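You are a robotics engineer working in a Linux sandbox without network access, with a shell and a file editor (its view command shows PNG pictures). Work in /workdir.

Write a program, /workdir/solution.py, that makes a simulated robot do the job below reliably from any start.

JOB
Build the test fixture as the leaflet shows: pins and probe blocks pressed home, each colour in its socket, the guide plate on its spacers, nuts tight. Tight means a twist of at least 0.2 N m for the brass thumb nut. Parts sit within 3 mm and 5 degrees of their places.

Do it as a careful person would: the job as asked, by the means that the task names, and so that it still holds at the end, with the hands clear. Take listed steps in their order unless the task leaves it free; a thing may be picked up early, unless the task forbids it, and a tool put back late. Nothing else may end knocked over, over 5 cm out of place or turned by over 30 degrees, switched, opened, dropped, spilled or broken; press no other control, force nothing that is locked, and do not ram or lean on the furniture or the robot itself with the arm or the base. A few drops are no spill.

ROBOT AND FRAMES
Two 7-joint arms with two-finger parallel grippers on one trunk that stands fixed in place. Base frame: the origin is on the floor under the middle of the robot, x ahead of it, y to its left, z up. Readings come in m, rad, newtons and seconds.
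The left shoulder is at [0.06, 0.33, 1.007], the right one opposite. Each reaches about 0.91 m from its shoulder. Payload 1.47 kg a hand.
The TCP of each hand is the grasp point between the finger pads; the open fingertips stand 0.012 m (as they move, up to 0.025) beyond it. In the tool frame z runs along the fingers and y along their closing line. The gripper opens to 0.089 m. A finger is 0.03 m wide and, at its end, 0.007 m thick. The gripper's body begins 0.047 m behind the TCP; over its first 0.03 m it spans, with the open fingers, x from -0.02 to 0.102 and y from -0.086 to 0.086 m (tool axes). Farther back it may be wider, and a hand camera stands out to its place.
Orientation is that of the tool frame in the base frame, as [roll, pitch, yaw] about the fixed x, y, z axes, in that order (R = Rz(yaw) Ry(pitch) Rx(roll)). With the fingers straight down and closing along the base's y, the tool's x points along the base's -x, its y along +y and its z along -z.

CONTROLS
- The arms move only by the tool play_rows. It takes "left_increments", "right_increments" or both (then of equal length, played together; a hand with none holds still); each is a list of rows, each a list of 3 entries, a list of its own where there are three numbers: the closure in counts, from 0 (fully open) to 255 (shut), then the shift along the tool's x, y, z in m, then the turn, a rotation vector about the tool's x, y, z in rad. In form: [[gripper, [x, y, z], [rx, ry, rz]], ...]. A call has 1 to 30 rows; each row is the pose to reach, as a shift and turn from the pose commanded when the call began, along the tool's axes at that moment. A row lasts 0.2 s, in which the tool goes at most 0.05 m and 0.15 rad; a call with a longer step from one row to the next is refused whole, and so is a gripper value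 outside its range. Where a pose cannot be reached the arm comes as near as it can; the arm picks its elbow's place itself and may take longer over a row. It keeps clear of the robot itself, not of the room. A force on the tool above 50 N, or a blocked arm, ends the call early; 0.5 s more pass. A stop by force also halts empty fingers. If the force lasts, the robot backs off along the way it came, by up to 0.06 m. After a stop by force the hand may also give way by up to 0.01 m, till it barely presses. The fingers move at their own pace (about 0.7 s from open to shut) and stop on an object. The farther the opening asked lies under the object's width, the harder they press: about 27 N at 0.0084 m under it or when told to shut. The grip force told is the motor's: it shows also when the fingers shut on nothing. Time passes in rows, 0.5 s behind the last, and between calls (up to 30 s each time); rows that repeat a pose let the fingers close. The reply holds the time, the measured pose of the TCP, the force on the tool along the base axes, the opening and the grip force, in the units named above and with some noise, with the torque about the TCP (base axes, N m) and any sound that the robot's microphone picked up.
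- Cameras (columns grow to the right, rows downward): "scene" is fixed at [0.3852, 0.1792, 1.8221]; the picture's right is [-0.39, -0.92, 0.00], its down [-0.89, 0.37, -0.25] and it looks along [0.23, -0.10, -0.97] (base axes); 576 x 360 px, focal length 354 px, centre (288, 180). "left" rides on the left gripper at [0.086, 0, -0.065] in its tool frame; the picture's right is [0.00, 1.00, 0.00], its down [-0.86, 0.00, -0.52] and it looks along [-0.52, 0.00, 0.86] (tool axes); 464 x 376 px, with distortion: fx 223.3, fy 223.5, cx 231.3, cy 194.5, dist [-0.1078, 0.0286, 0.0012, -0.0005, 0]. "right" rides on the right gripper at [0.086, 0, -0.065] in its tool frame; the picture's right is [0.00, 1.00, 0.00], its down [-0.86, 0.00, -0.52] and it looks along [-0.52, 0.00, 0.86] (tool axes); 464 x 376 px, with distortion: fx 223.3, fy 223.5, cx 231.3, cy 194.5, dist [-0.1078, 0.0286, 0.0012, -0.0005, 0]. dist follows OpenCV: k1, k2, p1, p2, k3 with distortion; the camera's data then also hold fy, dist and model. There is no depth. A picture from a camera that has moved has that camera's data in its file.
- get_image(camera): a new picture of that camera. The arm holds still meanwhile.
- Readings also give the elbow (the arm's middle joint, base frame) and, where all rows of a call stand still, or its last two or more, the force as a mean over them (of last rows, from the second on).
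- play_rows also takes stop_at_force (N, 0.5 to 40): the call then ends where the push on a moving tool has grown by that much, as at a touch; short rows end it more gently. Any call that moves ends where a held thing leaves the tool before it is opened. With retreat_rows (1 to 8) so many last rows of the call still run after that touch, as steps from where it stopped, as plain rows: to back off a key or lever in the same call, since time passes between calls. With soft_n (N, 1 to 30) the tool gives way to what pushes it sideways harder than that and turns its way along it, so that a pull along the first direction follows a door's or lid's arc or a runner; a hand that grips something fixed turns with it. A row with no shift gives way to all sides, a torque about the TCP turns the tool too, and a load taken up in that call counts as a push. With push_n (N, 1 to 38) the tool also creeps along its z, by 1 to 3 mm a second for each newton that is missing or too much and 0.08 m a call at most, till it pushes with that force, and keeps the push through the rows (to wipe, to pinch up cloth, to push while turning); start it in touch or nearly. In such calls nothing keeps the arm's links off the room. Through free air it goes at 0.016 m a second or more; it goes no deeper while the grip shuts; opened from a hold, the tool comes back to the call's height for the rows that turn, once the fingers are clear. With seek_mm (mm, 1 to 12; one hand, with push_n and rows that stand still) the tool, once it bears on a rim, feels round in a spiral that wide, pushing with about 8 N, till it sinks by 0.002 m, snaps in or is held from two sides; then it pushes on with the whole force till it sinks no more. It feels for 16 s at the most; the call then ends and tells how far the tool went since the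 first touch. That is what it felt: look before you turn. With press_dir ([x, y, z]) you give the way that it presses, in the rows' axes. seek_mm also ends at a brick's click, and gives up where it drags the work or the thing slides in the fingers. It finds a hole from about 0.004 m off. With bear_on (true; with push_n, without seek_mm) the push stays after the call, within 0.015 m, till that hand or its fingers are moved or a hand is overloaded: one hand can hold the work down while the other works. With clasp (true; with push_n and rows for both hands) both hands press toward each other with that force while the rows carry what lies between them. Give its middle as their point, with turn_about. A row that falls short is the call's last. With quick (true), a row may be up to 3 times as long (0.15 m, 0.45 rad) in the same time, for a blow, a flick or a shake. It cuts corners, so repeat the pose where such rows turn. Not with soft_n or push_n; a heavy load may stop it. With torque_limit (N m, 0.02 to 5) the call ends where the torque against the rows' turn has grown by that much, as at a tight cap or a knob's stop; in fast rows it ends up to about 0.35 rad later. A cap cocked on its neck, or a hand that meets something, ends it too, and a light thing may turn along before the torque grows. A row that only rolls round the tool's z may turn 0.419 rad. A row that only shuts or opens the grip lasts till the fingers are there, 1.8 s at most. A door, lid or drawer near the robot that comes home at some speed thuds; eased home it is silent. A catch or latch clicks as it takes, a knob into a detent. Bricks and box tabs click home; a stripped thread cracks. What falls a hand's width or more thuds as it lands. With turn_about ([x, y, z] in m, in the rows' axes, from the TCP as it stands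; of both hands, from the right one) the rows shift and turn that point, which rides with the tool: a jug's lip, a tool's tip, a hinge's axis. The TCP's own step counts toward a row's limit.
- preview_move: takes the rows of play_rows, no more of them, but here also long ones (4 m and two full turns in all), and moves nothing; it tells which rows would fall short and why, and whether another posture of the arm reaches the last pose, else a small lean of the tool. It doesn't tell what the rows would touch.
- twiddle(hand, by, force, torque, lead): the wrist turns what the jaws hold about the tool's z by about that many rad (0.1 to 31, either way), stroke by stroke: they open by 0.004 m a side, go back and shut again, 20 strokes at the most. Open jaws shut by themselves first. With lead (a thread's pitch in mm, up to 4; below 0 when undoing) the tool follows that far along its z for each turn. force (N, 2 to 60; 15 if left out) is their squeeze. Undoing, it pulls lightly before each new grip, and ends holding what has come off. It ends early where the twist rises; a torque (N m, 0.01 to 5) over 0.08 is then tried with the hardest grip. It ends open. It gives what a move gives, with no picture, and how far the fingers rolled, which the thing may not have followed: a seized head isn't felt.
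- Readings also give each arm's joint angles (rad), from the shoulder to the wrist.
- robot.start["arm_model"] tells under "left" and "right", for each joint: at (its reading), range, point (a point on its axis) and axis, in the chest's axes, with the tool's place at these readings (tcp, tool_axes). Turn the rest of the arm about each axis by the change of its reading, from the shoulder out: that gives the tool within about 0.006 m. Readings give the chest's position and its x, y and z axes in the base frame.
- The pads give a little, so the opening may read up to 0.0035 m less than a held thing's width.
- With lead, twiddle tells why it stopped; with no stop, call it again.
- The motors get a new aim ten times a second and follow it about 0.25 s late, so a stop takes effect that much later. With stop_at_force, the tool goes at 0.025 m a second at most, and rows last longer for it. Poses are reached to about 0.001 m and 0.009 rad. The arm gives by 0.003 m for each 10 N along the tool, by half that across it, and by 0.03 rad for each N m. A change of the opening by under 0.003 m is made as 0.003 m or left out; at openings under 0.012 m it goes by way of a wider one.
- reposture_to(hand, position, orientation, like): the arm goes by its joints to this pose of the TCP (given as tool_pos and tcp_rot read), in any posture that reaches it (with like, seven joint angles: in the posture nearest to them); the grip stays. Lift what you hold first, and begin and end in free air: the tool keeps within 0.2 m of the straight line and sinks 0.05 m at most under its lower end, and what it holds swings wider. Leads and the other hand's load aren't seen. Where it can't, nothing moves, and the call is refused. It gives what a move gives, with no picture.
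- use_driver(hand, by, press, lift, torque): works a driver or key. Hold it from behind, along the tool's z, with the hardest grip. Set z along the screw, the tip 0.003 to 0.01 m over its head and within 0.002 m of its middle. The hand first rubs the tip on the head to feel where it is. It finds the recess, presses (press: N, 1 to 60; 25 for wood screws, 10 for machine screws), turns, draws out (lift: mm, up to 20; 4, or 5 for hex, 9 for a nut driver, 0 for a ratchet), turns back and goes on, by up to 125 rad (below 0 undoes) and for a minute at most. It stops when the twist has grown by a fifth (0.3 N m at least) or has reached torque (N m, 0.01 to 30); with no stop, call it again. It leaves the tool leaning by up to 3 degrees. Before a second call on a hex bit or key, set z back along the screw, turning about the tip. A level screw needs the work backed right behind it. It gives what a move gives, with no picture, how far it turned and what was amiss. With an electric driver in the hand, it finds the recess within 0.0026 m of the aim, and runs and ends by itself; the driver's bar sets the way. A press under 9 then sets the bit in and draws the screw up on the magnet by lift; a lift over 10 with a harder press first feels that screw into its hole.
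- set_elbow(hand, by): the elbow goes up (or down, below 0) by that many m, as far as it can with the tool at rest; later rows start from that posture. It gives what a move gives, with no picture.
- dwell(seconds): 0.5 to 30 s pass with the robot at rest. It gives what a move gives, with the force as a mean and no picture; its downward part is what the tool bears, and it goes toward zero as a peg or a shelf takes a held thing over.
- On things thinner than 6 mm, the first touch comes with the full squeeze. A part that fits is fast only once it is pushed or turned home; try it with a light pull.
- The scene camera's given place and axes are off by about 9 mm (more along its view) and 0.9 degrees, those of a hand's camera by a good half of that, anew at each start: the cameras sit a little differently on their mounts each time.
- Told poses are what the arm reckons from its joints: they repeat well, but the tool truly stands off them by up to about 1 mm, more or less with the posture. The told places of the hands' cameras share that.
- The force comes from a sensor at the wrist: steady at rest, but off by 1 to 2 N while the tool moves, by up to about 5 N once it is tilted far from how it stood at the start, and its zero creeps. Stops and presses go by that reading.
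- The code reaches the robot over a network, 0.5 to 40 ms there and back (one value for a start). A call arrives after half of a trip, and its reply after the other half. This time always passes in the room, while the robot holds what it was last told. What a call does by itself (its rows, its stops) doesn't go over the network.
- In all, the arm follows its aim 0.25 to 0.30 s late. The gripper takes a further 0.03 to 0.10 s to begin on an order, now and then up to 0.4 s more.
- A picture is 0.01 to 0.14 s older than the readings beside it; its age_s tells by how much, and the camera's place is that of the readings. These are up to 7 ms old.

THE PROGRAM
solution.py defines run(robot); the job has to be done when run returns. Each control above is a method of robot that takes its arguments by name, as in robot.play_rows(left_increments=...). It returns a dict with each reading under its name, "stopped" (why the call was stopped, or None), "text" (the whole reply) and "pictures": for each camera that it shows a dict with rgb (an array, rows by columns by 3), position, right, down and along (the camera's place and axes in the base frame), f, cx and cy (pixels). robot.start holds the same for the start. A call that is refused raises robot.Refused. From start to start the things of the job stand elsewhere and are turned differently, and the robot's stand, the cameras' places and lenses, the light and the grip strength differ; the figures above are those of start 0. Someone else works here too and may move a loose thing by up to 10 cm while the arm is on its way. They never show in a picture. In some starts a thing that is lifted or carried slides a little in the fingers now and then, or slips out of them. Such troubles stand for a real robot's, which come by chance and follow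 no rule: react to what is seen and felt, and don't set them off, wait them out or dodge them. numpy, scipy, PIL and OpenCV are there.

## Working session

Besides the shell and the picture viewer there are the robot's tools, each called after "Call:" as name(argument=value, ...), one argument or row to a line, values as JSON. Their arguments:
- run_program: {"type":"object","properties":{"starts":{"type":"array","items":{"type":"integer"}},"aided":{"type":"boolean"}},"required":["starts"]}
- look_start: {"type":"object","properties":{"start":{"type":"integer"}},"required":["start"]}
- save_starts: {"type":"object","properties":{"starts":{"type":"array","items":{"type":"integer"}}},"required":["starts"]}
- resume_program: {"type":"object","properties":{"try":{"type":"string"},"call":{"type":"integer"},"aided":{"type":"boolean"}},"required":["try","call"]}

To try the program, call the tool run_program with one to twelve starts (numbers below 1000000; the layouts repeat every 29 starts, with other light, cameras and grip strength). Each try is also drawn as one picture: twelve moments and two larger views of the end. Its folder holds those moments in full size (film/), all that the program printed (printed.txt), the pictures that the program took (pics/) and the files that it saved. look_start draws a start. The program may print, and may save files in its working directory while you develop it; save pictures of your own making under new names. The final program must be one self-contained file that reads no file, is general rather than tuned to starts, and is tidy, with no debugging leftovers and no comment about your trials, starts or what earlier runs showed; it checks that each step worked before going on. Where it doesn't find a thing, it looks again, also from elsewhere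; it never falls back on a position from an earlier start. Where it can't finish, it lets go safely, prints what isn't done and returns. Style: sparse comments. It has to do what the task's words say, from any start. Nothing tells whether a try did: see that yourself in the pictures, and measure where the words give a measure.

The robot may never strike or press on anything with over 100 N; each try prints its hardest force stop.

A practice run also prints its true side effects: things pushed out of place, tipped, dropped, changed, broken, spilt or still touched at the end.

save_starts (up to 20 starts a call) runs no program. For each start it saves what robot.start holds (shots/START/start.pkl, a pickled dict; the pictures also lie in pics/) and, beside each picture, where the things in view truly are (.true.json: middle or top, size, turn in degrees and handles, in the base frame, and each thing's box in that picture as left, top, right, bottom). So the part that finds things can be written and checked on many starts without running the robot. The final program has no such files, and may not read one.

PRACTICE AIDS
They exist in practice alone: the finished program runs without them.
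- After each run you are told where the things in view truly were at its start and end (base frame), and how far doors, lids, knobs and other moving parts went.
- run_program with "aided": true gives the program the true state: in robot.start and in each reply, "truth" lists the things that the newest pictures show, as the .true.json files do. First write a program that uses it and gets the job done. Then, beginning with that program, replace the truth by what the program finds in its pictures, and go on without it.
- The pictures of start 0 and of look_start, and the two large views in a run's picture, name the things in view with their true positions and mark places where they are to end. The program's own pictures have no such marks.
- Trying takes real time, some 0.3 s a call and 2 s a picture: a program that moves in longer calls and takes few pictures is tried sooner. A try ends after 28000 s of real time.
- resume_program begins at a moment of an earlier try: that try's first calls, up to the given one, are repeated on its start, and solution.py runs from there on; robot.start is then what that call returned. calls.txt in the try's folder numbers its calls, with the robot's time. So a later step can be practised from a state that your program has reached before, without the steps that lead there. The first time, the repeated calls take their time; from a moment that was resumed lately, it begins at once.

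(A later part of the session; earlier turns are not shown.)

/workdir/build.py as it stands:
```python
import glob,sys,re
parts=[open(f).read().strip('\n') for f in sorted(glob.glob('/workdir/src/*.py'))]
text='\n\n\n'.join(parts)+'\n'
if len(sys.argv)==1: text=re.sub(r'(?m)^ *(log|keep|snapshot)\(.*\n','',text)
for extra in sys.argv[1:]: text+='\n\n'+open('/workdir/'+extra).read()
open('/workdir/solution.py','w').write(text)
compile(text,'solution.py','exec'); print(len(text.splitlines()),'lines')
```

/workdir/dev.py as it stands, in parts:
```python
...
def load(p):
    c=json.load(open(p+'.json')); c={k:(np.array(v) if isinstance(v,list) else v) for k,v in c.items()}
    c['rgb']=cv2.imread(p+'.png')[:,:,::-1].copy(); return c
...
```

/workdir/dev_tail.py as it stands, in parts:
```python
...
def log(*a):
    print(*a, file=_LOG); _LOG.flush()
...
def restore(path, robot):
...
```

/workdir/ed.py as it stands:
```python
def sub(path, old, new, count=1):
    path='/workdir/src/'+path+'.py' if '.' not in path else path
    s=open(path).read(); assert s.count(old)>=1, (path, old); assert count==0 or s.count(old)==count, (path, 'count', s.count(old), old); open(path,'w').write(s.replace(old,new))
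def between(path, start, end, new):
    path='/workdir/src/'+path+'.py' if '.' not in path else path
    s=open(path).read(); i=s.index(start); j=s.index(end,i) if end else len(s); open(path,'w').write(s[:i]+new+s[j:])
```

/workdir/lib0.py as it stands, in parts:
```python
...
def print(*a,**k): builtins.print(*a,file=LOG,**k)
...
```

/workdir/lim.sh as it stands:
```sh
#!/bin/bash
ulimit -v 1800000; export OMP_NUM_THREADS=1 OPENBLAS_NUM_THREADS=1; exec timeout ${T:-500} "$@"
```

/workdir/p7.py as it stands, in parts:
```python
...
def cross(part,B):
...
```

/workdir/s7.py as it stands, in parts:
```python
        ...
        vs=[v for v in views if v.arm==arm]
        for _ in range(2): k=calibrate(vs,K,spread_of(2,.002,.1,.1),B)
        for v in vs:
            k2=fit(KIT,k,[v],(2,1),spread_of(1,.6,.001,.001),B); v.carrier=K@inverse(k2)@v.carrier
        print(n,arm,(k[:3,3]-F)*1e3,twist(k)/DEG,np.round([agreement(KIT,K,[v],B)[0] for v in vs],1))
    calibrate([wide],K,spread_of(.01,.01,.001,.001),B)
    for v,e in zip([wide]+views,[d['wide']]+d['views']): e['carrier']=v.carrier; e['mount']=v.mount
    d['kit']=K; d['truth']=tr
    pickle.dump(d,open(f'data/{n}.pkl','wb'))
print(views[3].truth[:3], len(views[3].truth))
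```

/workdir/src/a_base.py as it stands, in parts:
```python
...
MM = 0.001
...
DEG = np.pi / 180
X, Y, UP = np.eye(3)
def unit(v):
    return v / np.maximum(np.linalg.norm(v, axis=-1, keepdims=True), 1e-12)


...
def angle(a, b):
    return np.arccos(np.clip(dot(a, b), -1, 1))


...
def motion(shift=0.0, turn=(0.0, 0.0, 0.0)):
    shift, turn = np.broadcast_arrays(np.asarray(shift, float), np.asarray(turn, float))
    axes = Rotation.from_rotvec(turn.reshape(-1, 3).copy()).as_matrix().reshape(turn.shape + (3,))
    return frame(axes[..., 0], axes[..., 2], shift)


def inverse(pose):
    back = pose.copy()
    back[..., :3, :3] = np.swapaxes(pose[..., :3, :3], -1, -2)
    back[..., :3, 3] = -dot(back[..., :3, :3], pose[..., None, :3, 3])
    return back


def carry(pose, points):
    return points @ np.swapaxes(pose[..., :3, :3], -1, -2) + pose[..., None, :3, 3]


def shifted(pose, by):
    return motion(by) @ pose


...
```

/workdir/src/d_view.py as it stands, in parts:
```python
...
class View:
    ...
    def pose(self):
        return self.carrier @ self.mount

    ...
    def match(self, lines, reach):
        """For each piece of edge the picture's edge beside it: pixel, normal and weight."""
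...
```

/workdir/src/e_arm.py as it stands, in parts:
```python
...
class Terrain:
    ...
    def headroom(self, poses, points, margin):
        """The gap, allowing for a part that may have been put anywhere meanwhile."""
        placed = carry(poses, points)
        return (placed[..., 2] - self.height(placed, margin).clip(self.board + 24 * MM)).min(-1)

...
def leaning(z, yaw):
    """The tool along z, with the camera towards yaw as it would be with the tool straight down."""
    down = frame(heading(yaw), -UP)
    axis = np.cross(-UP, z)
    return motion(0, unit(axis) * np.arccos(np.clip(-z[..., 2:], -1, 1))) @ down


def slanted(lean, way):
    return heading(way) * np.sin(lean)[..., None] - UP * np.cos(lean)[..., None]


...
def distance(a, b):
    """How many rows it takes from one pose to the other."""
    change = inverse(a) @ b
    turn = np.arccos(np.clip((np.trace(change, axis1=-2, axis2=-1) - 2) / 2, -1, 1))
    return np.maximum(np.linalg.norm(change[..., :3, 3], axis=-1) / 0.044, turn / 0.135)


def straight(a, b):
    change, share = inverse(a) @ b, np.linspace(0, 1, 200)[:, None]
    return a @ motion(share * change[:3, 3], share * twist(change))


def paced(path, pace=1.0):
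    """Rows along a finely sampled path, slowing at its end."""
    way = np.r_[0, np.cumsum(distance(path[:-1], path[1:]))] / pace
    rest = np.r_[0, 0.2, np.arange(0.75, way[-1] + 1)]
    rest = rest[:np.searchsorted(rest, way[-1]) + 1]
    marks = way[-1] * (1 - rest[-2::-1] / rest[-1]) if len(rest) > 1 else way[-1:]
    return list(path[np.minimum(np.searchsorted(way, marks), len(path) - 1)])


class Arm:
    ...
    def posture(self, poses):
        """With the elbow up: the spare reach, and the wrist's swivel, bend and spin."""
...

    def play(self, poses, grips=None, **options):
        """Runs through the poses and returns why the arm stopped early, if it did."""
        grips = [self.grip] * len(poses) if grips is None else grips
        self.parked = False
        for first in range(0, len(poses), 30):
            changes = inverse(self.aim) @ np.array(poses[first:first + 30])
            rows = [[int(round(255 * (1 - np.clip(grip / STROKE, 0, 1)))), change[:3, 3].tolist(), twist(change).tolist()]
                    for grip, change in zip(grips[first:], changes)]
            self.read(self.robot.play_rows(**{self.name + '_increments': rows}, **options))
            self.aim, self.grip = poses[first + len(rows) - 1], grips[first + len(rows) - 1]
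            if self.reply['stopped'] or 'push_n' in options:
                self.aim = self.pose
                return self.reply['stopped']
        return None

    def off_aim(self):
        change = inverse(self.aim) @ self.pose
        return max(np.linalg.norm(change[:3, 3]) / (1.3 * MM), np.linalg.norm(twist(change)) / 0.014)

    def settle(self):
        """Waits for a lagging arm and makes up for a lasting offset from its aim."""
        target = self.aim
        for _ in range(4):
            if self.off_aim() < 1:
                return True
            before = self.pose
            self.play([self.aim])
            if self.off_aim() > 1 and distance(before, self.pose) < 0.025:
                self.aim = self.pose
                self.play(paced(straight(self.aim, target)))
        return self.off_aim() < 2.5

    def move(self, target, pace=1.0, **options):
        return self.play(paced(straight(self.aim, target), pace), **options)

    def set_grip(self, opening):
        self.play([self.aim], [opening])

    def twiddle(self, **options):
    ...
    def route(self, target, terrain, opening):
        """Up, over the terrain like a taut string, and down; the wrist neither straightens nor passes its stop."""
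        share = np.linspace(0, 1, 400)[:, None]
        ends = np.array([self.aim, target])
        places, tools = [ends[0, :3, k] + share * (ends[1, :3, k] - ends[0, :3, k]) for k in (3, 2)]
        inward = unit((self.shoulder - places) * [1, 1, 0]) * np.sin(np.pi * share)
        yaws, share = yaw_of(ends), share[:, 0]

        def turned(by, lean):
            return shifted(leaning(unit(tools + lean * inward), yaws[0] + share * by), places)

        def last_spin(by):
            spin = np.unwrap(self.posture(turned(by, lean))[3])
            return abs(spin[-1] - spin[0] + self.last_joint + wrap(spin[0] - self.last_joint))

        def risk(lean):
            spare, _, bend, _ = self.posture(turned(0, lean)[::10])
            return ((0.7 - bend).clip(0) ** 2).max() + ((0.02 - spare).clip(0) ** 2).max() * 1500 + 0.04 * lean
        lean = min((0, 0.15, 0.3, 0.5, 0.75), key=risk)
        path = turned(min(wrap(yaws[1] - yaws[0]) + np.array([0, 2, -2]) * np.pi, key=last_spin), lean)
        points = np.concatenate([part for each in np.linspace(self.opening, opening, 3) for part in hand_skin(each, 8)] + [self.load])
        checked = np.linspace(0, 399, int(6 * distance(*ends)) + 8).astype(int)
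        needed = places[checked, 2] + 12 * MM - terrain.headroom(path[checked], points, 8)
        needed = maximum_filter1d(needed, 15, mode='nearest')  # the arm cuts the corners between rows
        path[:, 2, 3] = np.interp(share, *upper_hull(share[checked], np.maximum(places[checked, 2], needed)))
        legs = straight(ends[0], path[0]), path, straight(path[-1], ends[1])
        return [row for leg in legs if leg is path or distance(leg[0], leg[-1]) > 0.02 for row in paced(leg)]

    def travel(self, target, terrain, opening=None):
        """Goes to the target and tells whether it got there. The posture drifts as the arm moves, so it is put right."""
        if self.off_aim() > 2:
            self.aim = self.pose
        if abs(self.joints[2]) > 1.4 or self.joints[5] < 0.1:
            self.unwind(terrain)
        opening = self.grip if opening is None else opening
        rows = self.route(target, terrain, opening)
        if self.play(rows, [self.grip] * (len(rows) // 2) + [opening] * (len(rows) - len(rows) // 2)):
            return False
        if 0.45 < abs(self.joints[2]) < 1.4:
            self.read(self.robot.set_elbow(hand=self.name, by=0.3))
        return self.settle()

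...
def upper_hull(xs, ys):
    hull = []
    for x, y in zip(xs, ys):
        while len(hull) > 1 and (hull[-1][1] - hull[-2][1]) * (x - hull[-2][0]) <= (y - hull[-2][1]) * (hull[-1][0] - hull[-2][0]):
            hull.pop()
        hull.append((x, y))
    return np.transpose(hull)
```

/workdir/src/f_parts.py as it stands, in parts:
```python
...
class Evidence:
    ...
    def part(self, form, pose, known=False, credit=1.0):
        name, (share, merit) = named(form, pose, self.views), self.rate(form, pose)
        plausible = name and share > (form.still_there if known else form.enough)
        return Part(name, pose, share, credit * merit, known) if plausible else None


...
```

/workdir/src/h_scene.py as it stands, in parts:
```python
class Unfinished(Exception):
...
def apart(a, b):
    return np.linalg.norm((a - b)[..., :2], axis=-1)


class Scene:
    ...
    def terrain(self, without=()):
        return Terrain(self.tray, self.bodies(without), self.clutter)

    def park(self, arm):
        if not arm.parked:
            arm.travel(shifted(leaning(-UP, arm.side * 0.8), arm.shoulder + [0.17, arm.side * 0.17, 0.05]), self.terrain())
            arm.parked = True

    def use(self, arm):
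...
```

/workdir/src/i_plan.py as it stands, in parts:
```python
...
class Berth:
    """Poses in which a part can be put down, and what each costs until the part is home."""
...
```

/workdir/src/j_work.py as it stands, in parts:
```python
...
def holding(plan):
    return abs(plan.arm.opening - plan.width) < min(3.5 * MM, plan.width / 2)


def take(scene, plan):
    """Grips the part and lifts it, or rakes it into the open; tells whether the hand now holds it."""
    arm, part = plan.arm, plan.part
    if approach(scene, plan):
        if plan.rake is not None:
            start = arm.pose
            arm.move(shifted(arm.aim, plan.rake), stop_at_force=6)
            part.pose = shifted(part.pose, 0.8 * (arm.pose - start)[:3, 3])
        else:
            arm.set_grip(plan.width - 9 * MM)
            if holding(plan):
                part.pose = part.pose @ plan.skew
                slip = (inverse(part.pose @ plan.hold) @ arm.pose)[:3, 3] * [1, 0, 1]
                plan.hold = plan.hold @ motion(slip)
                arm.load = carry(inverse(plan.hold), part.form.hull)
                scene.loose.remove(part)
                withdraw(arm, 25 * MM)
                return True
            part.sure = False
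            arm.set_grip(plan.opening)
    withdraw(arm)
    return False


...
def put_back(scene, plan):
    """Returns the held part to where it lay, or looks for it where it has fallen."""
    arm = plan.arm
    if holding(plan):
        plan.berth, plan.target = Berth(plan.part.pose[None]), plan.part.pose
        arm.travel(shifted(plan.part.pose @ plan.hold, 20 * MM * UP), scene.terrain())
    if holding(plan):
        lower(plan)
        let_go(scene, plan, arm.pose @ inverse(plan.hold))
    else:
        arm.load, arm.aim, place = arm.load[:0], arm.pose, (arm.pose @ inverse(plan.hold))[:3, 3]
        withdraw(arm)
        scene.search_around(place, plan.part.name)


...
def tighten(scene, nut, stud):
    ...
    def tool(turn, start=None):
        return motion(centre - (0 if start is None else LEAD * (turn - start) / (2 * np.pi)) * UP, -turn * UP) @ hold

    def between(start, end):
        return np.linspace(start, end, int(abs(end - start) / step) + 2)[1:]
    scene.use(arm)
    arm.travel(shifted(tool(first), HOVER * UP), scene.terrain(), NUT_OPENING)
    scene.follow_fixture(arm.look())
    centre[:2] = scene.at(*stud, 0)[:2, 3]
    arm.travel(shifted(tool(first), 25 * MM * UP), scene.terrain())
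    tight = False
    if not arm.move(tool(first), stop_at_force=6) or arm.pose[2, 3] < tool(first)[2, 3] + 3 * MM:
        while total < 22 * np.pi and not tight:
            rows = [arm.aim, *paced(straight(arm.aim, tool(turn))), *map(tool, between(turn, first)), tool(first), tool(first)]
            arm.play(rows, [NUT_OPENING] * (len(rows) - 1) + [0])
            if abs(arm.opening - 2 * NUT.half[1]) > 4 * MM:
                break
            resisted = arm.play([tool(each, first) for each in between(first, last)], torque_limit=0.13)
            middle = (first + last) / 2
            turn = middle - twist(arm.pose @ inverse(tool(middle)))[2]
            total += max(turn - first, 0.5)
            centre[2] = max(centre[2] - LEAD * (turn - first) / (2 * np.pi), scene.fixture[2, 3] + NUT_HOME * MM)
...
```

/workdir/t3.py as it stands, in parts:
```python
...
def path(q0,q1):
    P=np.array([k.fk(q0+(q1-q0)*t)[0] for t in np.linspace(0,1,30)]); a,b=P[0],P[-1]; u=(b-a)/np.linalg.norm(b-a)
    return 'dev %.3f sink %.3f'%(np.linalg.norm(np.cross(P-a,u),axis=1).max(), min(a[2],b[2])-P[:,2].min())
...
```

```bash
cd /workdir; sed -n 679,1181p runs/039_start102/log.txt | grep -v "spot \|pic \|truth \|^  #" | cut -c1-330 | head -90
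```

```text
== 4 call 423 t=708 real=1344
   fixture [-0.1  0.3  0.5] [-0.   -0.   -8.14] 0.67 1653
   seen [('spacer', [-119.0, 108.0, -29.0], 0.73), ('spacer', [-113.0, 70.0, -30.0], 0.71)]
   fixture [-0.1 -0.5  0.4] [ 0.    0.   -8.72] 0.71 1542
   seen [('spacer', [-110.0, -7.0, -30.0], 0.75), ('yellow block', [-132.0, 45.0, -38.0], 0.31)]
   fixture [-0.1  0.2  0.2] [-0.   -0.   -8.36] 0.65 2851
   seen []
   fixture [-0.   0.2  0.2] [ 0.   -0.   -8.42] 0.64 2991
   seen []
   fixture [-0.2 -0.1 -0.1] [ 0.   -0.   -8.45] 0.79 731
   seen [('red block', [-13.0, -182.0, -38.0], 0.35)]
   fixture [0. 0. 0.] [ 0.    0.   -8.39] 0.0 0
   seen []
   fixture [ 0.3 -0.6  0.4] [ 0.   -0.   -8.51] 0.75 2332
   seen []
   seen []
   seen [('spacer', [-112.0, 70.0, -30.0], 0.5), ('spacer', [-110.0, -7.0, -30.0], 0.62), ('pin', [-106.0, 416.0, -40.0], 0.15), ('yellow block', [-109.0, 211.0, -37.0], 0.44), ('nut', [-58.0, 283.0, -37.0], 0.7), ('yellow block', [-105.0, -131.0, -37.0], 0.42), ('red block', [-13.0, -181.0, -36.0], 0.36), ('red block', [-109.0,
   fixture [ 0.1 -0.5  0. ] [ 0.  -0.  -8.3] 0.73 1436
   seen [('spacer', [-113.0, 69.0, -30.0], 0.66)]
   fixture [ 0.1 -0.7  0.3] [-0.   -0.   -8.43] 0.69 2415
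   seen [('spacer', [-110.0, -8.0, -30.0], 0.75)]
   fixture [-0.  -1.1  0. ] [-0.   -0.   -8.31] 0.66 198
   seen [('yellow block', [-109.0, 210.0, -37.0], 0.57), ('nut', [-100.0, 164.0, -38.0], 0.61)]
   fixture [0.1 0.6 0. ] [ 0.   -0.   -8.38] 0.03 3527
   fixture anew [-0.2 -0.9 -0.5] [ 0.24 -0.62 -8.36] 0.72 2495
   seen [('nut', [-124.0, 428.0, -46.0], 0.56)]
   fixture [-0.1 -0.7  0.3] [ 0.   -0.   -8.45] 0.69 2686
   seen []
   seen []
   fixture [-0.1 -1.1  0.2] [-0.   -0.   -8.47] 0.61 313
   seen [('yellow block', [-65.0, -312.0, -37.0], 0.52)]
   fixture [-0.4 -0.7  0. ] [ 0.    0.   -8.51] 0.57 451
   seen [('spacer', [-119.0, 107.0, -30.0], 0.58), ('spacer', [-113.0, 69.0, -30.0], 0.74)]
   fixture [ 0.4 -0.1  0. ] [-0.   -0.   -8.22] 0.82 189
   seen []
   fixture [-0.5 -0.1 -0.1] [ 0.   -0.   -8.33] 0.28 128
   seen []
   fixture [-1.3 -0.2 -0.1] [ 0.    0.   -8.27] 0.54 341
   seen [('red block', [42.0, -321.0, -38.0], 0.45)]
   fixture [0. 0. 0.] [ 0.    0.   -8.39] 0.0 0
   seen [('spacer', [-142.0, 282.0, -30.0], 0.72)]
   fixture [ 0.1 -0.8  0.4] [ 0.    0.   -8.63] 0.68 1325
   seen [('red block', [-13.0, -181.0, -37.0], 0.48)]
   fixture [-0.2 -0.1  0.3] [-0.    0.   -8.33] 0.69 1680
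   seen [('red block', [-109.0, -71.0, -37.0], 0.34)]
   fixture [0. 0. 0.] [ 0.    0.   -8.39] 0.0 0
   seen [('nut', [-58.0, 283.0, -37.0], 0.69)]
   fixture [-0.2 -0.6  0.3] [-0.    0.   -8.61] 0.69 1005
   seen [('yellow block', [-105.0, -131.0, -36.0], 0.38)]
   fixture [0. 0. 0.] [ 0.    0.   -8.39] 0.0 0
   seen [('nut', [-144.0, 352.0, -37.0], 0.67)]
   seen [('spacer', [-109.0, -7.0, -29.0], 0.57), ('spacer', [-112.0, 70.0, -30.0], 0.49), ('yellow block', [-109.0, 211.0, -37.0], 0.42), ('yellow block', [-105.0, -131.0, -37.0], 0.39), ('nut', [-58.0, 283.0, -37.0], 0.67), ('red block', [-13.0, -181.0, -37.0], 0.35), ('spacer', [-119.0, 107.0, -30.0], 0.55), ('red block', [-1
   fixture [-0.4  0.1  0.3] [ 0.    0.   -8.45] 0.68 1818
   seen [('spacer', [-110.0, -7.0, -30.0], 0.62)]
   seen [('spacer', [-110.0, -7.0, -30.0], 0.65)]
   fixture [-0.3 -0.5 -0. ] [ 0.  -0.  -8.5] 0.59 1440
   seen [('spacer', [-113.0, 70.0, -31.0], 0.68)]
   fixture [0. 0. 0.] [ 0.    0.   -8.39] 0.0 0
   seen [('nut', [-124.0, 428.0, -46.0], 0.64)]
   fixture [-0.2 -0.4 -0.1] [ 0.    0.   -8.52] 0.52 780
   seen [('yellow block', [-109.0, 211.0, -37.0], 0.49), ('nut', [-100.0, 165.0, -38.0], 0.66)]
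   fixture [0. 0. 0.] [ 0.    0.   -8.39] 0.0 0
   seen [('yellow block', [-65.0, -312.0, -37.0], 0.51)]
   fixture [-1.  -0.8  0. ] [ 0.   0.  -8.8] 0.64 385
   seen [('spacer', [-119.0, 107.0, -30.0], 0.77), ('spacer', [-112.0, 70.0, -30.0], 0.62)]
   fixture [-0.2 -1.   0.3] [ 0.   -0.   -8.49] 0.67 2290
   seen [('blue block', [12.0, -125.0, -31.0], 0.28)]
>> plan blue block [  12. -125.  -31.] rR19.8END[a90 x-12 d2]
```

```bash
cd /workdir; sed -n 128,136p runs/039_start102/calls.txt | cut -c1-600; cat dev_tail.py | head -70
```

```text
128 224.1 s play_rows
129 225.0 s play_rows
130 226.0 s play_rows
131 226.7 s play_rows
132 229.0 s play_rows
133 229.8 s play_rows
134 229.8 s get_image
135 231.0 s play_rows
136 231.7 s play_rows
import pickle as _pickle, time as _time, traceback as _tb, zlib as _zlib
np.set_printoptions(precision=4, suppress=True, linewidth=200, legacy='1.25')
_LOG = open('log.txt', 'a'); _KEPT = open('kept.pkl', 'ab'); _SPY = [None]
def log(*a):
    print(*a, file=_LOG); _LOG.flush()
class Spy:
    def __init__(s, robot, n=0):
        s._r = robot; s.start = robot.start; s.Refused = robot.Refused; s.n = n; s.truth = robot.start.get('truth'); s.t0 = _time.time(); s.t = 0; _SPY[0] = s
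    def __getattr__(s, name):
        f = getattr(s._r, name)
        def call(**kw):
            try: r = f(**kw)
            except s.Refused as e:
                log('  REFUSED', name, e); raise
            s.n += 1; s.t = r.get('t', s.t)
            if r.get('truth'): s.truth = r['truth']
            hand = kw.get('hand') or kw.get('camera') or ('left' if 'left_increments' in kw else 'right')
            short = ' '.join(str(len(v)) if 'increments' in k else f'{k}={np.round(v, 2) if not isinstance(v, str) else v}' for k, v in kw.items() if k not in ('hand', 'camera'))
            if name == 'get_image': log(f'  #{s.n} pic {hand}'); return r
            log(f"  #{s.n} t={s.t:.0f} {hand[0]} {name[:4]} {short} p={r.get(hand + '_tool_pos')} op={r.get(hand + '_opening')} F={r.get(hand + '_contact_force')} q={np.round(r.get(hand + '_joint angles', 0), 1).tolist()}", (r.get('stopped') or '')[:170], r.get('heard') or '')
            return r
        return call
def pack(view, truth=None):
    return dict(rgb=view.rgb.astype(np.uint8), carrier=view.carrier, focal=view.focal, centre=view.centre, dist=view.dist, mount=view.mount,
                fingers=view.fingers and view.fingers.prisms, truth=truth)
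def _named(bodies):
    names = {FIXTURE: 'FIXTURE', TRAY: 'TRAY', LEAFLET: 'LEAFLET', PLATE.shape: 'PLATE.shape', PIN.shape: 'PIN.shape', BLOCK.shape: 'BLOCK.shape', NUT.shape: 'NUT.shape', SPACER.shape: 'SPACER.shape'}
    return [(names[s], p) for s, p in bodies]
def keep(tag, view, part, bodies):
    s = _SPY[0]; near = [t for t in s.truth or [] if np.linalg.norm(t['centre'] - part.place) < .025 and part.name.split()[0] in t['name']]
    _pickle.dump(dict(tag=tag, n=s.n, view=pack(view, s.truth), name=part.name, pose=part.pose, bodies=_named(bodies)), _KEPT); _KEPT.flush()
    if near:
        mid = carry(part.pose, np.array([[0, 0, (part.form.head - part.form.foot) / 2]]))[0]
        log('      truth', tag, ((near[0]['centre'] - mid) * 1e3).round(1), 'tilt', near[0]['tilt'], 'vs', round(float(np.degrees(np.arccos(part.pose[2, 2].clip(-1, 1))))))
def snapshot(scene, tag):
    s = _SPY[0]; parts = lambda ps: [(p.name, p.pose, p.share, p.sure, p.fresh) for p in ps]
    state = dict(n=s.n, fixture=scene.fixture, tray=scene.tray, leaflet=scene.leaflet, colours=scene.colours, clutter=scene.clutter, clear=scene.clear, loose=parts(scene.loose), fitted=parts(scene.fitted),
                 arms=[{k: v for k, v in vars(a).items() if k not in ('robot', 'reply')} for a in scene.arms])
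    open(f'snap_{tag}.pkl', 'wb').write(_zlib.compress(_pickle.dumps(state), 1)); log(f'== {tag} call {s.n} t={s.t:.0f} real={_time.time() - s.t0:.0f}')
def restore(path, robot):
    d = _pickle.loads(_zlib.decompress(open(path, 'rb').read())); scene = Scene.__new__(Scene); scene.robot = robot; scene.arms = []
    for a in d.pop('arms'):
        arm = Arm.__new__(Arm); vars(arm).update(a); arm.robot = robot; arm.snaps = 0; scene.arms.append(arm)
    for k in ('loose', 'fitted'):
        ps = []
        for name, pose, share, sure, fresh in d[k]:
            p = Part(name, pose, share); p.sure, p.fresh = sure, fresh; ps.append(p)
        d[k] = ps
    n = d.pop('n'); vars(scene).update(d); scene.mishaps = []; scene.caution = 1
    if hasattr(robot, 'n'): robot.n = n
    return scene
def describe(P, full=True):
    if P.arm is None: return 'NONE'
    hd = P.hold; g = inverse(hd)[:3, 3]; al = np.degrees(np.arccos(-hd[2, 2].clip(-1, 1))) * np.sign(hd[2, 0] + 1e-9); w = P.width or P.opening - .006
    kind = 'RAKE' if P.rake is not None else 'G' if P.berth.home else 'R' if P.berth.lean < 1 else 'S'
    return f"{P.arm.name[0]}{kind}{P.cost:.1f}" + 'END' * bool(abs(hd[2, 1]) > .9 and P.rake is None) + (f'skew{np.degrees(np.linalg.norm(twist(P.skew))):.0f}' if distance(P.skew, np.eye(4)) > .1 else '') + (f"[a{al:.0f} x{g[0]*1e3:.0f} d{(fingertip(w)-g[2])*1e3:.0f}{'t' if P.opening < w + .008 else ''}]" if full else '')
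```

```bash
cd /workdir; cat > /tmp/short.py <<'E'
import re,glob
for f in sorted(glob.glob('runs/03[2-9]*/log.txt')):
    t0=None
    for l in open(f):
        m=re.match(r'  #(\d+) t=(\d+) (\w) (\w+) (\d+)?(.*)',l)
        if not m: continue
        t=int(m[2])
        if m[4]=='play' and m[5] and t0 is not None and int(m[5])*0.2+0.5-(t-t0)>1.5 and 'stopped' not in l and 'seek' not in l: print(f[5:18],l[:170].rstrip(), 'dt',t-t0)
        t0=t
E
python3 /tmp/short.py | head -30
cat > dev_reach.py <<'E'
def run(robot):
    arm = Arm(robot, 'left')
    rows = [shifted(arm.aim, [0.04 * k, 0, 0]) for k in range(1, 17)] + [shifted(arm.aim, [0.04 * k, 0, 0]) for k in range(15, 5, -1)]
    ch = inverse(arm.aim) @ np.array(rows)
    inc = [[0, c[:3, 3].tolist(), [0, 0, 0]] for c in ch]
    print(robot.preview_move(left_increments=inc)['text'][:900])
    r = robot.play_rows(left_increments=inc); print(r['stopped'], r['text'][:900])
    r = robot.play_rows(left_increments=[[0, [0, 0, 0], [0, 0, 0]]]); print(r['stopped'], r['text'][:300])
E
python3 build.py dev_tail.py dev_reach.py
```

```text
039_start102/   #130 t=226 l play 16 p=[0.7941, 0.1393, 0.8748] op=0.0184 F=[0.1, -0.3, 0.7] q=[0.3, 1.3, 0.1, 0.3, -0.1, 1.4, 0.3] dt 1
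039_start102/   #232 t=413 r play 22 p=[0.6107, 0.126, 0.8559] op=0.0221 F=[-0.3, 0.3, -0.1] q=[0.6, 1.3, 0.4, 0.3, -0.4, 1.6, -0.6] dt 1
1961 lines
```

Call:
run_program(
  starts=[0],
  aided=true,
)

```text
start 0: the program ran to its end; ended at 4 s after 3 calls; force stops 0; side effects: none; picture: runs/040_start0/film.png
truly, at the start (base frame, m): green guide plate middle [0.75, 0.286, 0.784], turned -90.0 degrees; white spacer middle [0.655, 0.219, 0.774], turned -85.0 degrees; white spacer middle [0.629, 0.18, 0.774], turned -101.0 degrees; white spacer middle [0.499, 0.257, 0.766], turned 84.0 degrees; white spacer middle [0.627, 0.421, 0.766], turned -10.0 degrees; blue probe block middle [0.504, -0.057, 0.761], turned 130.0 degrees; red probe block middle [0.819, 0.095, 0.767], turned 129.0 degrees; blue probe block middle [0.634, -0.229, 0.767], turned -102.0 degrees; yellow probe block middle [0.808, -0.292, 0.767], turned 15.0 degrees; blue probe block middle [0.546, -0.251, 0.767], turned -20.0 degrees; red probe block middle [0.75, -0.327, 0.767], turned -80.0 degrees; red probe block middle [0.57, -0.354, 0.762], turned -75.0 degrees; yellow probe block middle [0.541, 0.019, 0.767], turned -54.0 degrees; yellow probe block middle [0.696, -0.116, 0.767], turned -29.0 degrees; tooling pin middle [0.686, -0.144, 0.765], turned 68.0 degrees; tooling pin middle [0.621, -0.189, 0.765], turned 13.0 degrees
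truly, at the end (base frame, m): green guide plate middle [0.75, 0.286, 0.784], turned -90.0 degrees; white spacer middle [0.655, 0.219, 0.774], turned -85.0 degrees; white spacer middle [0.629, 0.18, 0.774], turned -101.0 degrees; white spacer middle [0.499, 0.257, 0.766], turned 84.0 degrees; white spacer middle [0.627, 0.421, 0.766], turned -10.0 degrees; blue probe block middle [0.504, -0.057, 0.761], turned 130.0 degrees; red probe block middle [0.819, 0.095, 0.767], turned 129.0 degrees; blue probe block middle [0.634, -0.229, 0.767], turned -102.0 degrees; yellow probe block middle [0.808, -0.292, 0.767], turned 15.0 degrees; blue probe block middle [0.546, -0.251, 0.767], turned -20.0 degrees; red probe block middle [0.75, -0.327, 0.767], turned -80.0 degrees; red probe block middle [0.57, -0.354, 0.762], turned -75.0 degrees; yellow probe block middle [0.541, 0.019, 0.767], turned -54.0 degrees; yellow probe block middle [0.696, -0.116, 0.767], turned -29.0 degrees; tooling pin middle [0.686, -0.144, 0.765], turned 68.0 degrees; tooling pin middle [0.621, -0.189, 0.765], turned 13.0 degrees
left hand would fall short: row 9, 10, 11, 12, 13, 14, 15, 16, 17, 18, 19, 20, 21, 22, 23 (row 9: the arm is stretched; short by 0.036 m and 0.0 rad; another posture of the arm reaches the last pose)
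None t: 2.8
left_tool_pos: [0.6606, 0.2002, 1.1238]
left_tcp_rot: [-3.142, 0.003, 3.136]
left_contact_force: [0.1, -0.1, 0.0]
left_wrist_torque: [0.02, 0.02, 0.0]
left_opening: 0.0888
left_finger_force: 0.1
left_joint angles: [0.29, 0.784, -0.291, 0.443, 0.218, 1.925, -2.988]
left_elbow: [0.297, 0.275, 1.179]
left hand out of reach, approached as far as the arm can: row 9 (row 9: the arm is stretched; short by 0.036 m and 0.0 rad)
right_tool_pos: [0.3886, -0.0518, 1.1024]
right_tcp_rot: [3.142, 0.002, -3.142]
right_contact_force: [-0.1, -0.3, -0.1]
right_wrist_torque: [0.04, -0.03, 0.0]
right_opening: 0.0888
right_finger_force: 0.2
right_joint angles: [0.588, -0.159, 0.103, 1.824, 0.016, 1.475, -2.452]
right_elbow: [0.062, -0.322, 1.3048]
left joints allow a turn about the tool's z of: [0.0, -6.109]
chest position: [-0.0001, 0.0, 1.007]
chest axes: [[1.0, 0.0, 0.0], [0.0, 1.0, 0.0], [0.0, 0.0
None t: 3.5
left_tool_pos: [0.6604, 0.2, 1.1236]
left_tcp_rot: [-3.142, 0.003, 3.136]
left_contact_force: [0.0, 0.3, -0.1]
left_mean force: [0.15, -0.05, -0.06]
left_wrist_torque: [-0.04, 0.0, 0.0]
left_opening: 0.0888
left_finger_force: 0.1
left_joint angles: [0.291, 0.784, -0.291, 0.443, 0.218, 1.925,
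```

```bash
cd /workdir; cat > /tmp/sp.py <<'E'
import sys; sys.path.insert(0,'/workdir')
from dv import *
sc=restore('runs/039_start102/snap_0.pkl',None)
import pickle
st=pickle.load(open('shots/0/start.pkl','rb'))
class R: start=st
a=Arm(R,'left')
p=motion([0.6606,0.2002,1.1238],Rotation.from_euler('xyz',[-3.142,.003,3.136]).as_rotvec())
print(a.posture(p), a.upper,a.fore)
E
./lim.sh python3 /tmp/sp.py; sed -n '/#230 /,/#236 /p' runs/039_start102/log.txt | cut -c1-200; sed -n 1,8p ed.py
```

```text
(np.float64(-0.0002987447645728114), np.float64(0.0010905024932874004), np.float64(1.9396775121497725), np.float64(2.934312891172106)) 0.29763375144630355 0.3511694320410021
  #230 t=412 r play 1 p=[0.6126, 0.1269, 0.8324] op=0.0221 F=[-0.3, 0.4, -0.2] q=[0.6, 1.3, 0.5, 0.5, -0.4, 1.5, -0.6]  
  #231 pic right
      truth confirm [-1.1 -0.   0.2] tilt 90 vs 90
   confirm pin [-0.6  0.1  0.3] [ 0.5 -0.1  1.1] 0.4
>> plan pin [-48. 151. -39.] lG2.3[a86 x-25 d2]
  #232 t=413 r play 22 p=[0.6107, 0.126, 0.8559] op=0.0221 F=[-0.3, 0.3, -0.1] q=[0.6, 1.3, 0.4, 0.3, -0.4, 1.6, -0.6]  
  #233 t=414 r play 1 p=[0.6107, 0.1261, 0.855] op=0.0221 F=[-0.3, 0.3, -0.7] q=[0.6, 1.3, 0.4, 0.3, -0.4, 1.6, -0.6]  
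  #234 t=419 r play 19 p=[0.2284, -0.4995, 1.0572] op=0.0221 F=[-0.3, 0.3, -0.4] q=[-0.6, -0.9, -0.1, 2.5, -0.1, 1.5, 0.1]  
  #235 t=419 r play 1 p=[0.2285, -0.4995, 1.0572] op=0.0221 F=[-0.6, 0.2, -0.3] q=[-0.6, -0.9, -0.1, 2.5, -0.1, 1.5, 0.1]  
  #236 t=420 r play 1 p=[0.2295, -0.5011, 1.0572] op=0.0221 F=[-0.8, 0.3, -0.1] q=[-0.6, -0.8, -0.1, 2.4, -0.1, 1.5, 0.1]  
def sub(path, old, new, count=1):
    path='/workdir/src/'+path+'.py' if '.' not in path else path
    s=open(path).read(); assert s.count(old)>=1, (path, old); assert count==0 or s.count(old)==count, (path, 'count', s.count(old), old); open(path,'w').write(s.replace(old,new))
def between(path, start, end, new):
    path='/workdir/src/'+path+'.py' if '.' not in path else path
    s=open(path).read(); i=s.index(start); j=s.index(end,i) if end else len(s); open(path,'w').write(s[:i]+new+s[j:])
```

```bash
cd /workdir; cat > /tmp/e1.py <<'E'
import sys; sys.path.insert(0,'/workdir')
from ed import *
sub('e_arm','''    def play(self, poses, grips=None, **options):''','''    def within_reach(self, poses):
        """The poses, each turned about the TCP just enough for the arm to reach it."""
        for _ in range(4):
            lack = (3 * MM - self.posture(poses)[0]).clip(0, 20 * MM)
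            axes = unit(np.cross(carry(inverse(poses), self.shoulder[None])[..., 0, :], UP))
            poses = poses @ motion(0, axes * lack[..., None] / self.length)
        return poses

    def play(self, poses, grips=None, **options):''')
sub('e_arm','''            if self.reply['stopped'] or 'push_n' in options:
                self.aim = self.pose
                return self.reply['stopped']
        return None
''','''            stopped = bool(self.reply['stopped']) or 'out of reach' in self.reply['text']
            if stopped or 'push_n' in options:
                self.aim = self.pose
                return stopped
        return False
''')
sub('e_arm','returns why the arm stopped early, if it did."""','tells whether the arm stopped early."""')
between('e_arm','    def settle(self):','    def set_grip','''    def settle(self):
        """Waits for a lagging arm, makes up for a small lasting offset and tells whether it is at its aim."""
        target = self.aim
        for _ in range(4):
            if self.off_aim() < 1:
                return True
            before = self.pose
            if self.play([self.aim]):
                return False
            if self.off_aim() > 1 and distance(before, self.pose) < 0.025:
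                self.aim = self.pose
                if distance(self.pose, target) > 0.5 or self.play([target] * 2):
                    return False
        return self.off_aim() < 2.5

    def move(self, target, **options):
        return self.play(paced(straight(self.aim, self.within_reach(target))), **options)

''')
sub('e_arm','''def paced(path, pace=1.0):''','''def paced(path):''')
sub('e_arm','''np.cumsum(distance(path[:-1], path[1:]))] / pace''','''np.cumsum(distance(path[:-1], path[1:]))]''')
sub('e_arm','''        needed = places[checked, 2] + 12 * MM - terrain.headroom(path[checked], points, 8)
        needed = maximum_filter1d(needed, 15, mode='nearest')  # the arm cuts the corners between rows
        path[:, 2, 3] = np.interp(share, *upper_hull(share[checked], np.maximum(places[checked, 2], needed)))
''','''        for _ in range(2):
            needed = path[checked, 2, 3] + 12 * MM - terrain.headroom(path[checked], points, 8)
            needed = maximum_filter1d(needed, 15, mode='nearest')  # the arm cuts the corners between rows
            path[:, 2, 3] = np.interp(share, *upper_hull(share[checked], np.maximum(places[checked, 2], needed)))
            if self.posture(path)[0].min() > 2 * MM:
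                break
            path = self.within_reach(path)
''')
sub('e_arm','rows = self.route(target, terrain, opening)','rows = self.route(self.within_reach(target), terrain, opening)')
sub('h_scene','''        if not arm.parked:
            arm.travel(shifted(leaning(-UP, arm.side * 0.8), arm.shoulder + [0.17, arm.side * 0.17, 0.05]), self.terrain())
            arm.parked = True
''','''        rest = shifted(leaning(-UP, arm.side * 0.8), arm.shoulder + [0.17, arm.side * 0.17, 0.05])
        for _ in range(3):
            if not arm.parked:
                arm.travel(rest, self.terrain())
                arm.parked = apart(arm.pose[:3, 3], rest[:3, 3]) < 0.1
''')
sub('j_work','''    if holding(plan):
        plan.berth, plan.target = Berth(plan.part.pose[None]), plan.part.pose
        arm.travel(shifted(plan.part.pose @ plan.hold, 20 * MM * UP), scene.terrain())
    if holding(plan):
''','''    plan.berth, plan.target = Berth(plan.part.pose[None]), plan.part.pose
    above = shifted(plan.target @ plan.hold, 20 * MM * UP)
    if not any(not holding(plan) or arm.travel(above, scene.terrain()) for _ in range(3)):
        raise Unfinished(f'a {plan.part.name} could not be put back')
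    if holding(plan):
''')
sub('j_work','''    arm.travel(shifted(tool(first), 25 * MM * UP), scene.terrain())
    tight = False
''','''    tight = False
    if not arm.travel(shifted(tool(first), 25 * MM * UP), scene.terrain()):
        return False
''')
E
python3 /tmp/e1.py; grep -n "pace" src/*.py | grep -v "paced\|spacer\|linspace\|SPACER"; grep -n "\.play(\|\.move(" src/*.py | grep -v "^src/e_arm" | wc -l
cat > /tmp/sp.py <<'E'
import sys; sys.path.insert(0,'/workdir')
from dv import *
sc=restore('runs/039_start102/snap_0.pkl',None)
a=sc.arms[0]
a.aim=shifted(leaning(slanted(np.array(0.1),np.array(0.0)),1.0),[0.7963,0.1385,0.8192]); a.last_joint=-0.3
print(a.posture(a.aim))
tg=shifted(leaning(-UP,0.0),[0.55,-0.1,0.81])
rows=np.array(a.route(tg,sc.terrain(),0.018))
print(np.c_[rows[:,:3,3],angle(rows[:,:3,2],-UP)/DEG,a.posture(rows)[0]*1e3, np.r_[0,distance(rows[:-1],rows[1:])]].round(3))
print(a.within_reach(shifted(a.aim,[0.02,0,0.06])))
E
./lim.sh python3 /tmp/sp.py
```

```text
18
(np.float64(-0.014601204478117191), np.float64(0.02663896714117014), np.float64(1.3280293687372362), np.float64(-1.2671201680762438))
[[ 0.8   0.14  0.85  8.01 -7.32  0.  ]
 [ 0.8   0.14  0.88 10.28 -1.19  0.64]
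 [ 0.8   0.14  0.89 11.54  1.76  0.35]
 [ 0.8   0.14  0.9  11.99  2.72  0.12]
 [ 0.77  0.11  0.9   7.98  2.97  0.94]
 [ 0.74  0.09  0.9   4.51  4.01  0.92]
 [ 0.71  0.06  0.9   3.82 17.97  0.94]
 [ 0.69  0.03  0.9   3.13 29.99  0.94]
 [ 0.66  0.    0.89  2.44 39.99  0.94]
 [ 0.63 -0.03  0.89  1.76 47.73  0.92]
 [ 0.6  -0.06  0.89  1.08 53.47  0.94]
 [ 0.57 -0.08  0.88  0.47 58.73  0.85]
 [ 0.56 -0.09  0.85  0.2  66.08  0.92]
 [ 0.55 -0.1   0.82  0.04 69.16  0.53]
 [ 0.55 -0.1   0.82  0.   69.85  0.14]
 [ 0.55 -0.1   0.81  0.   70.48  0.15]
 [ 0.55 -0.1   0.81  0.   70.69  0.05]]
[[ 0.53  0.81  0.27  0.82]
 [ 0.84 -0.54 -0.04  0.14]
 [ 0.11  0.25 -0.96  0.88]
 [ 0.    0.    0.    1.  ]]
```

```bash
cd /workdir; cat > sm.sh <<'E'
#!/bin/bash
# summary of notable events
for d in runs/$1_start*; do echo "#### $d $(grep -c '>> plan' $d/log.txt) plans"; grep -n "revised\|left the tool\|anew\|shoulder\|RAKE\|NONE\|REFUSED\|limit at\|blocked\|thud\|Traceback\|turns.*False\|felt" $d/log.txt | sed 's/ q=\[[^]]*\]//; s/p=\[[^]]*\]//' | cut -c1-${W:-150}; grep "turns" $d/log.txt | awk '{printf "%s ", $2}'; echo; done
E
chmod +x sm.sh; ./sm.sh 039
```

```text
#### runs/039_start100 35 plans
197:   felt 7.4 [-0.1 -0.5]
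229:>> plan pin [  95. -379.  -46.] rRAKE15.6[a90 x-28 d-5t]
308:   felt 6.2 [0.4 0. ]
737:   revised 2.3 [ 0.5064 -0.0276  0.819 ]
751:   revised 3.0 [ 0.5643 -0.1597  0.819 ]
6.11 6.03 6.07 6.07 0.08 0.08 0.08 0.08 
#### runs/039_start102 38 plans
161:>> plan yellow block [104.  96. -38.] lRAKE32.8[a104 x-16 d-7t]
194:  #132 t=229 l play 10  op=0.0184 F=[-0.9, -0.5, 1.4] stopped in row 8 (left hand): the force on the tool passed its limit at 50 N (the readings a
199:  #135 t=231 l play 5  op=0.0189 F=[0.0, -1.4, 2.8] stopped in row 4 (left hand): the force on the tool passed its limit at 63 N (the readings are
203:   revised 1.7 [0.5546 0.1952 0.7668]
245:  #161 t=267 l play 2  op=0.0 F=[-0.1, -0.1, -0.2] stopped in row 2 (left hand): the held thing left the tool; the commanded pose is now the measu
293:   fixture anew [-32.7 -46.3   0.3] [ 0.09 -0.14 -8.41] 0.71 2490
506:  #319 t=544 r play 30  op=0.0092 F=[-0.1, 0.0, -0.6] stopped in row 7 (right hand): the held thing left the tool; the commanded pose is now the m
884:   fixture anew [-0.2 -0.9 -0.5] [ 0.24 -0.62 -8.36] 0.72 2495
1207:   revised 9.3 [ 0.5546 -0.2648  0.7668]
6.17 6.07 6.08 6.42 2.23 0.64 0.08 0.08 
#### runs/039_start87 34 plans
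293:   felt 6.3 [ 0.1 -0.3]
5.67 6.06 6.1 6.46 0.64 0.08 0.56 0.08 
#### runs/039_start88 32 plans
269:   felt 6.3 [ 0.3 -0.6]
6.12 6.04 6.1 6.09 0.08 0.08 0.08 0.08 
#### runs/039_start90 30 plans
217:   felt 6.9 [ 0.2 -0.6]
282:   felt 6.0 [ 0.4 -0.2]
6.09 6.05 6.09 6.11 0.08 0.08 0.08 0.08 
#### runs/039_start95 30 plans
6.12 6.14 6.06 6.06 0.08 0.08 0.08 0.08 
```

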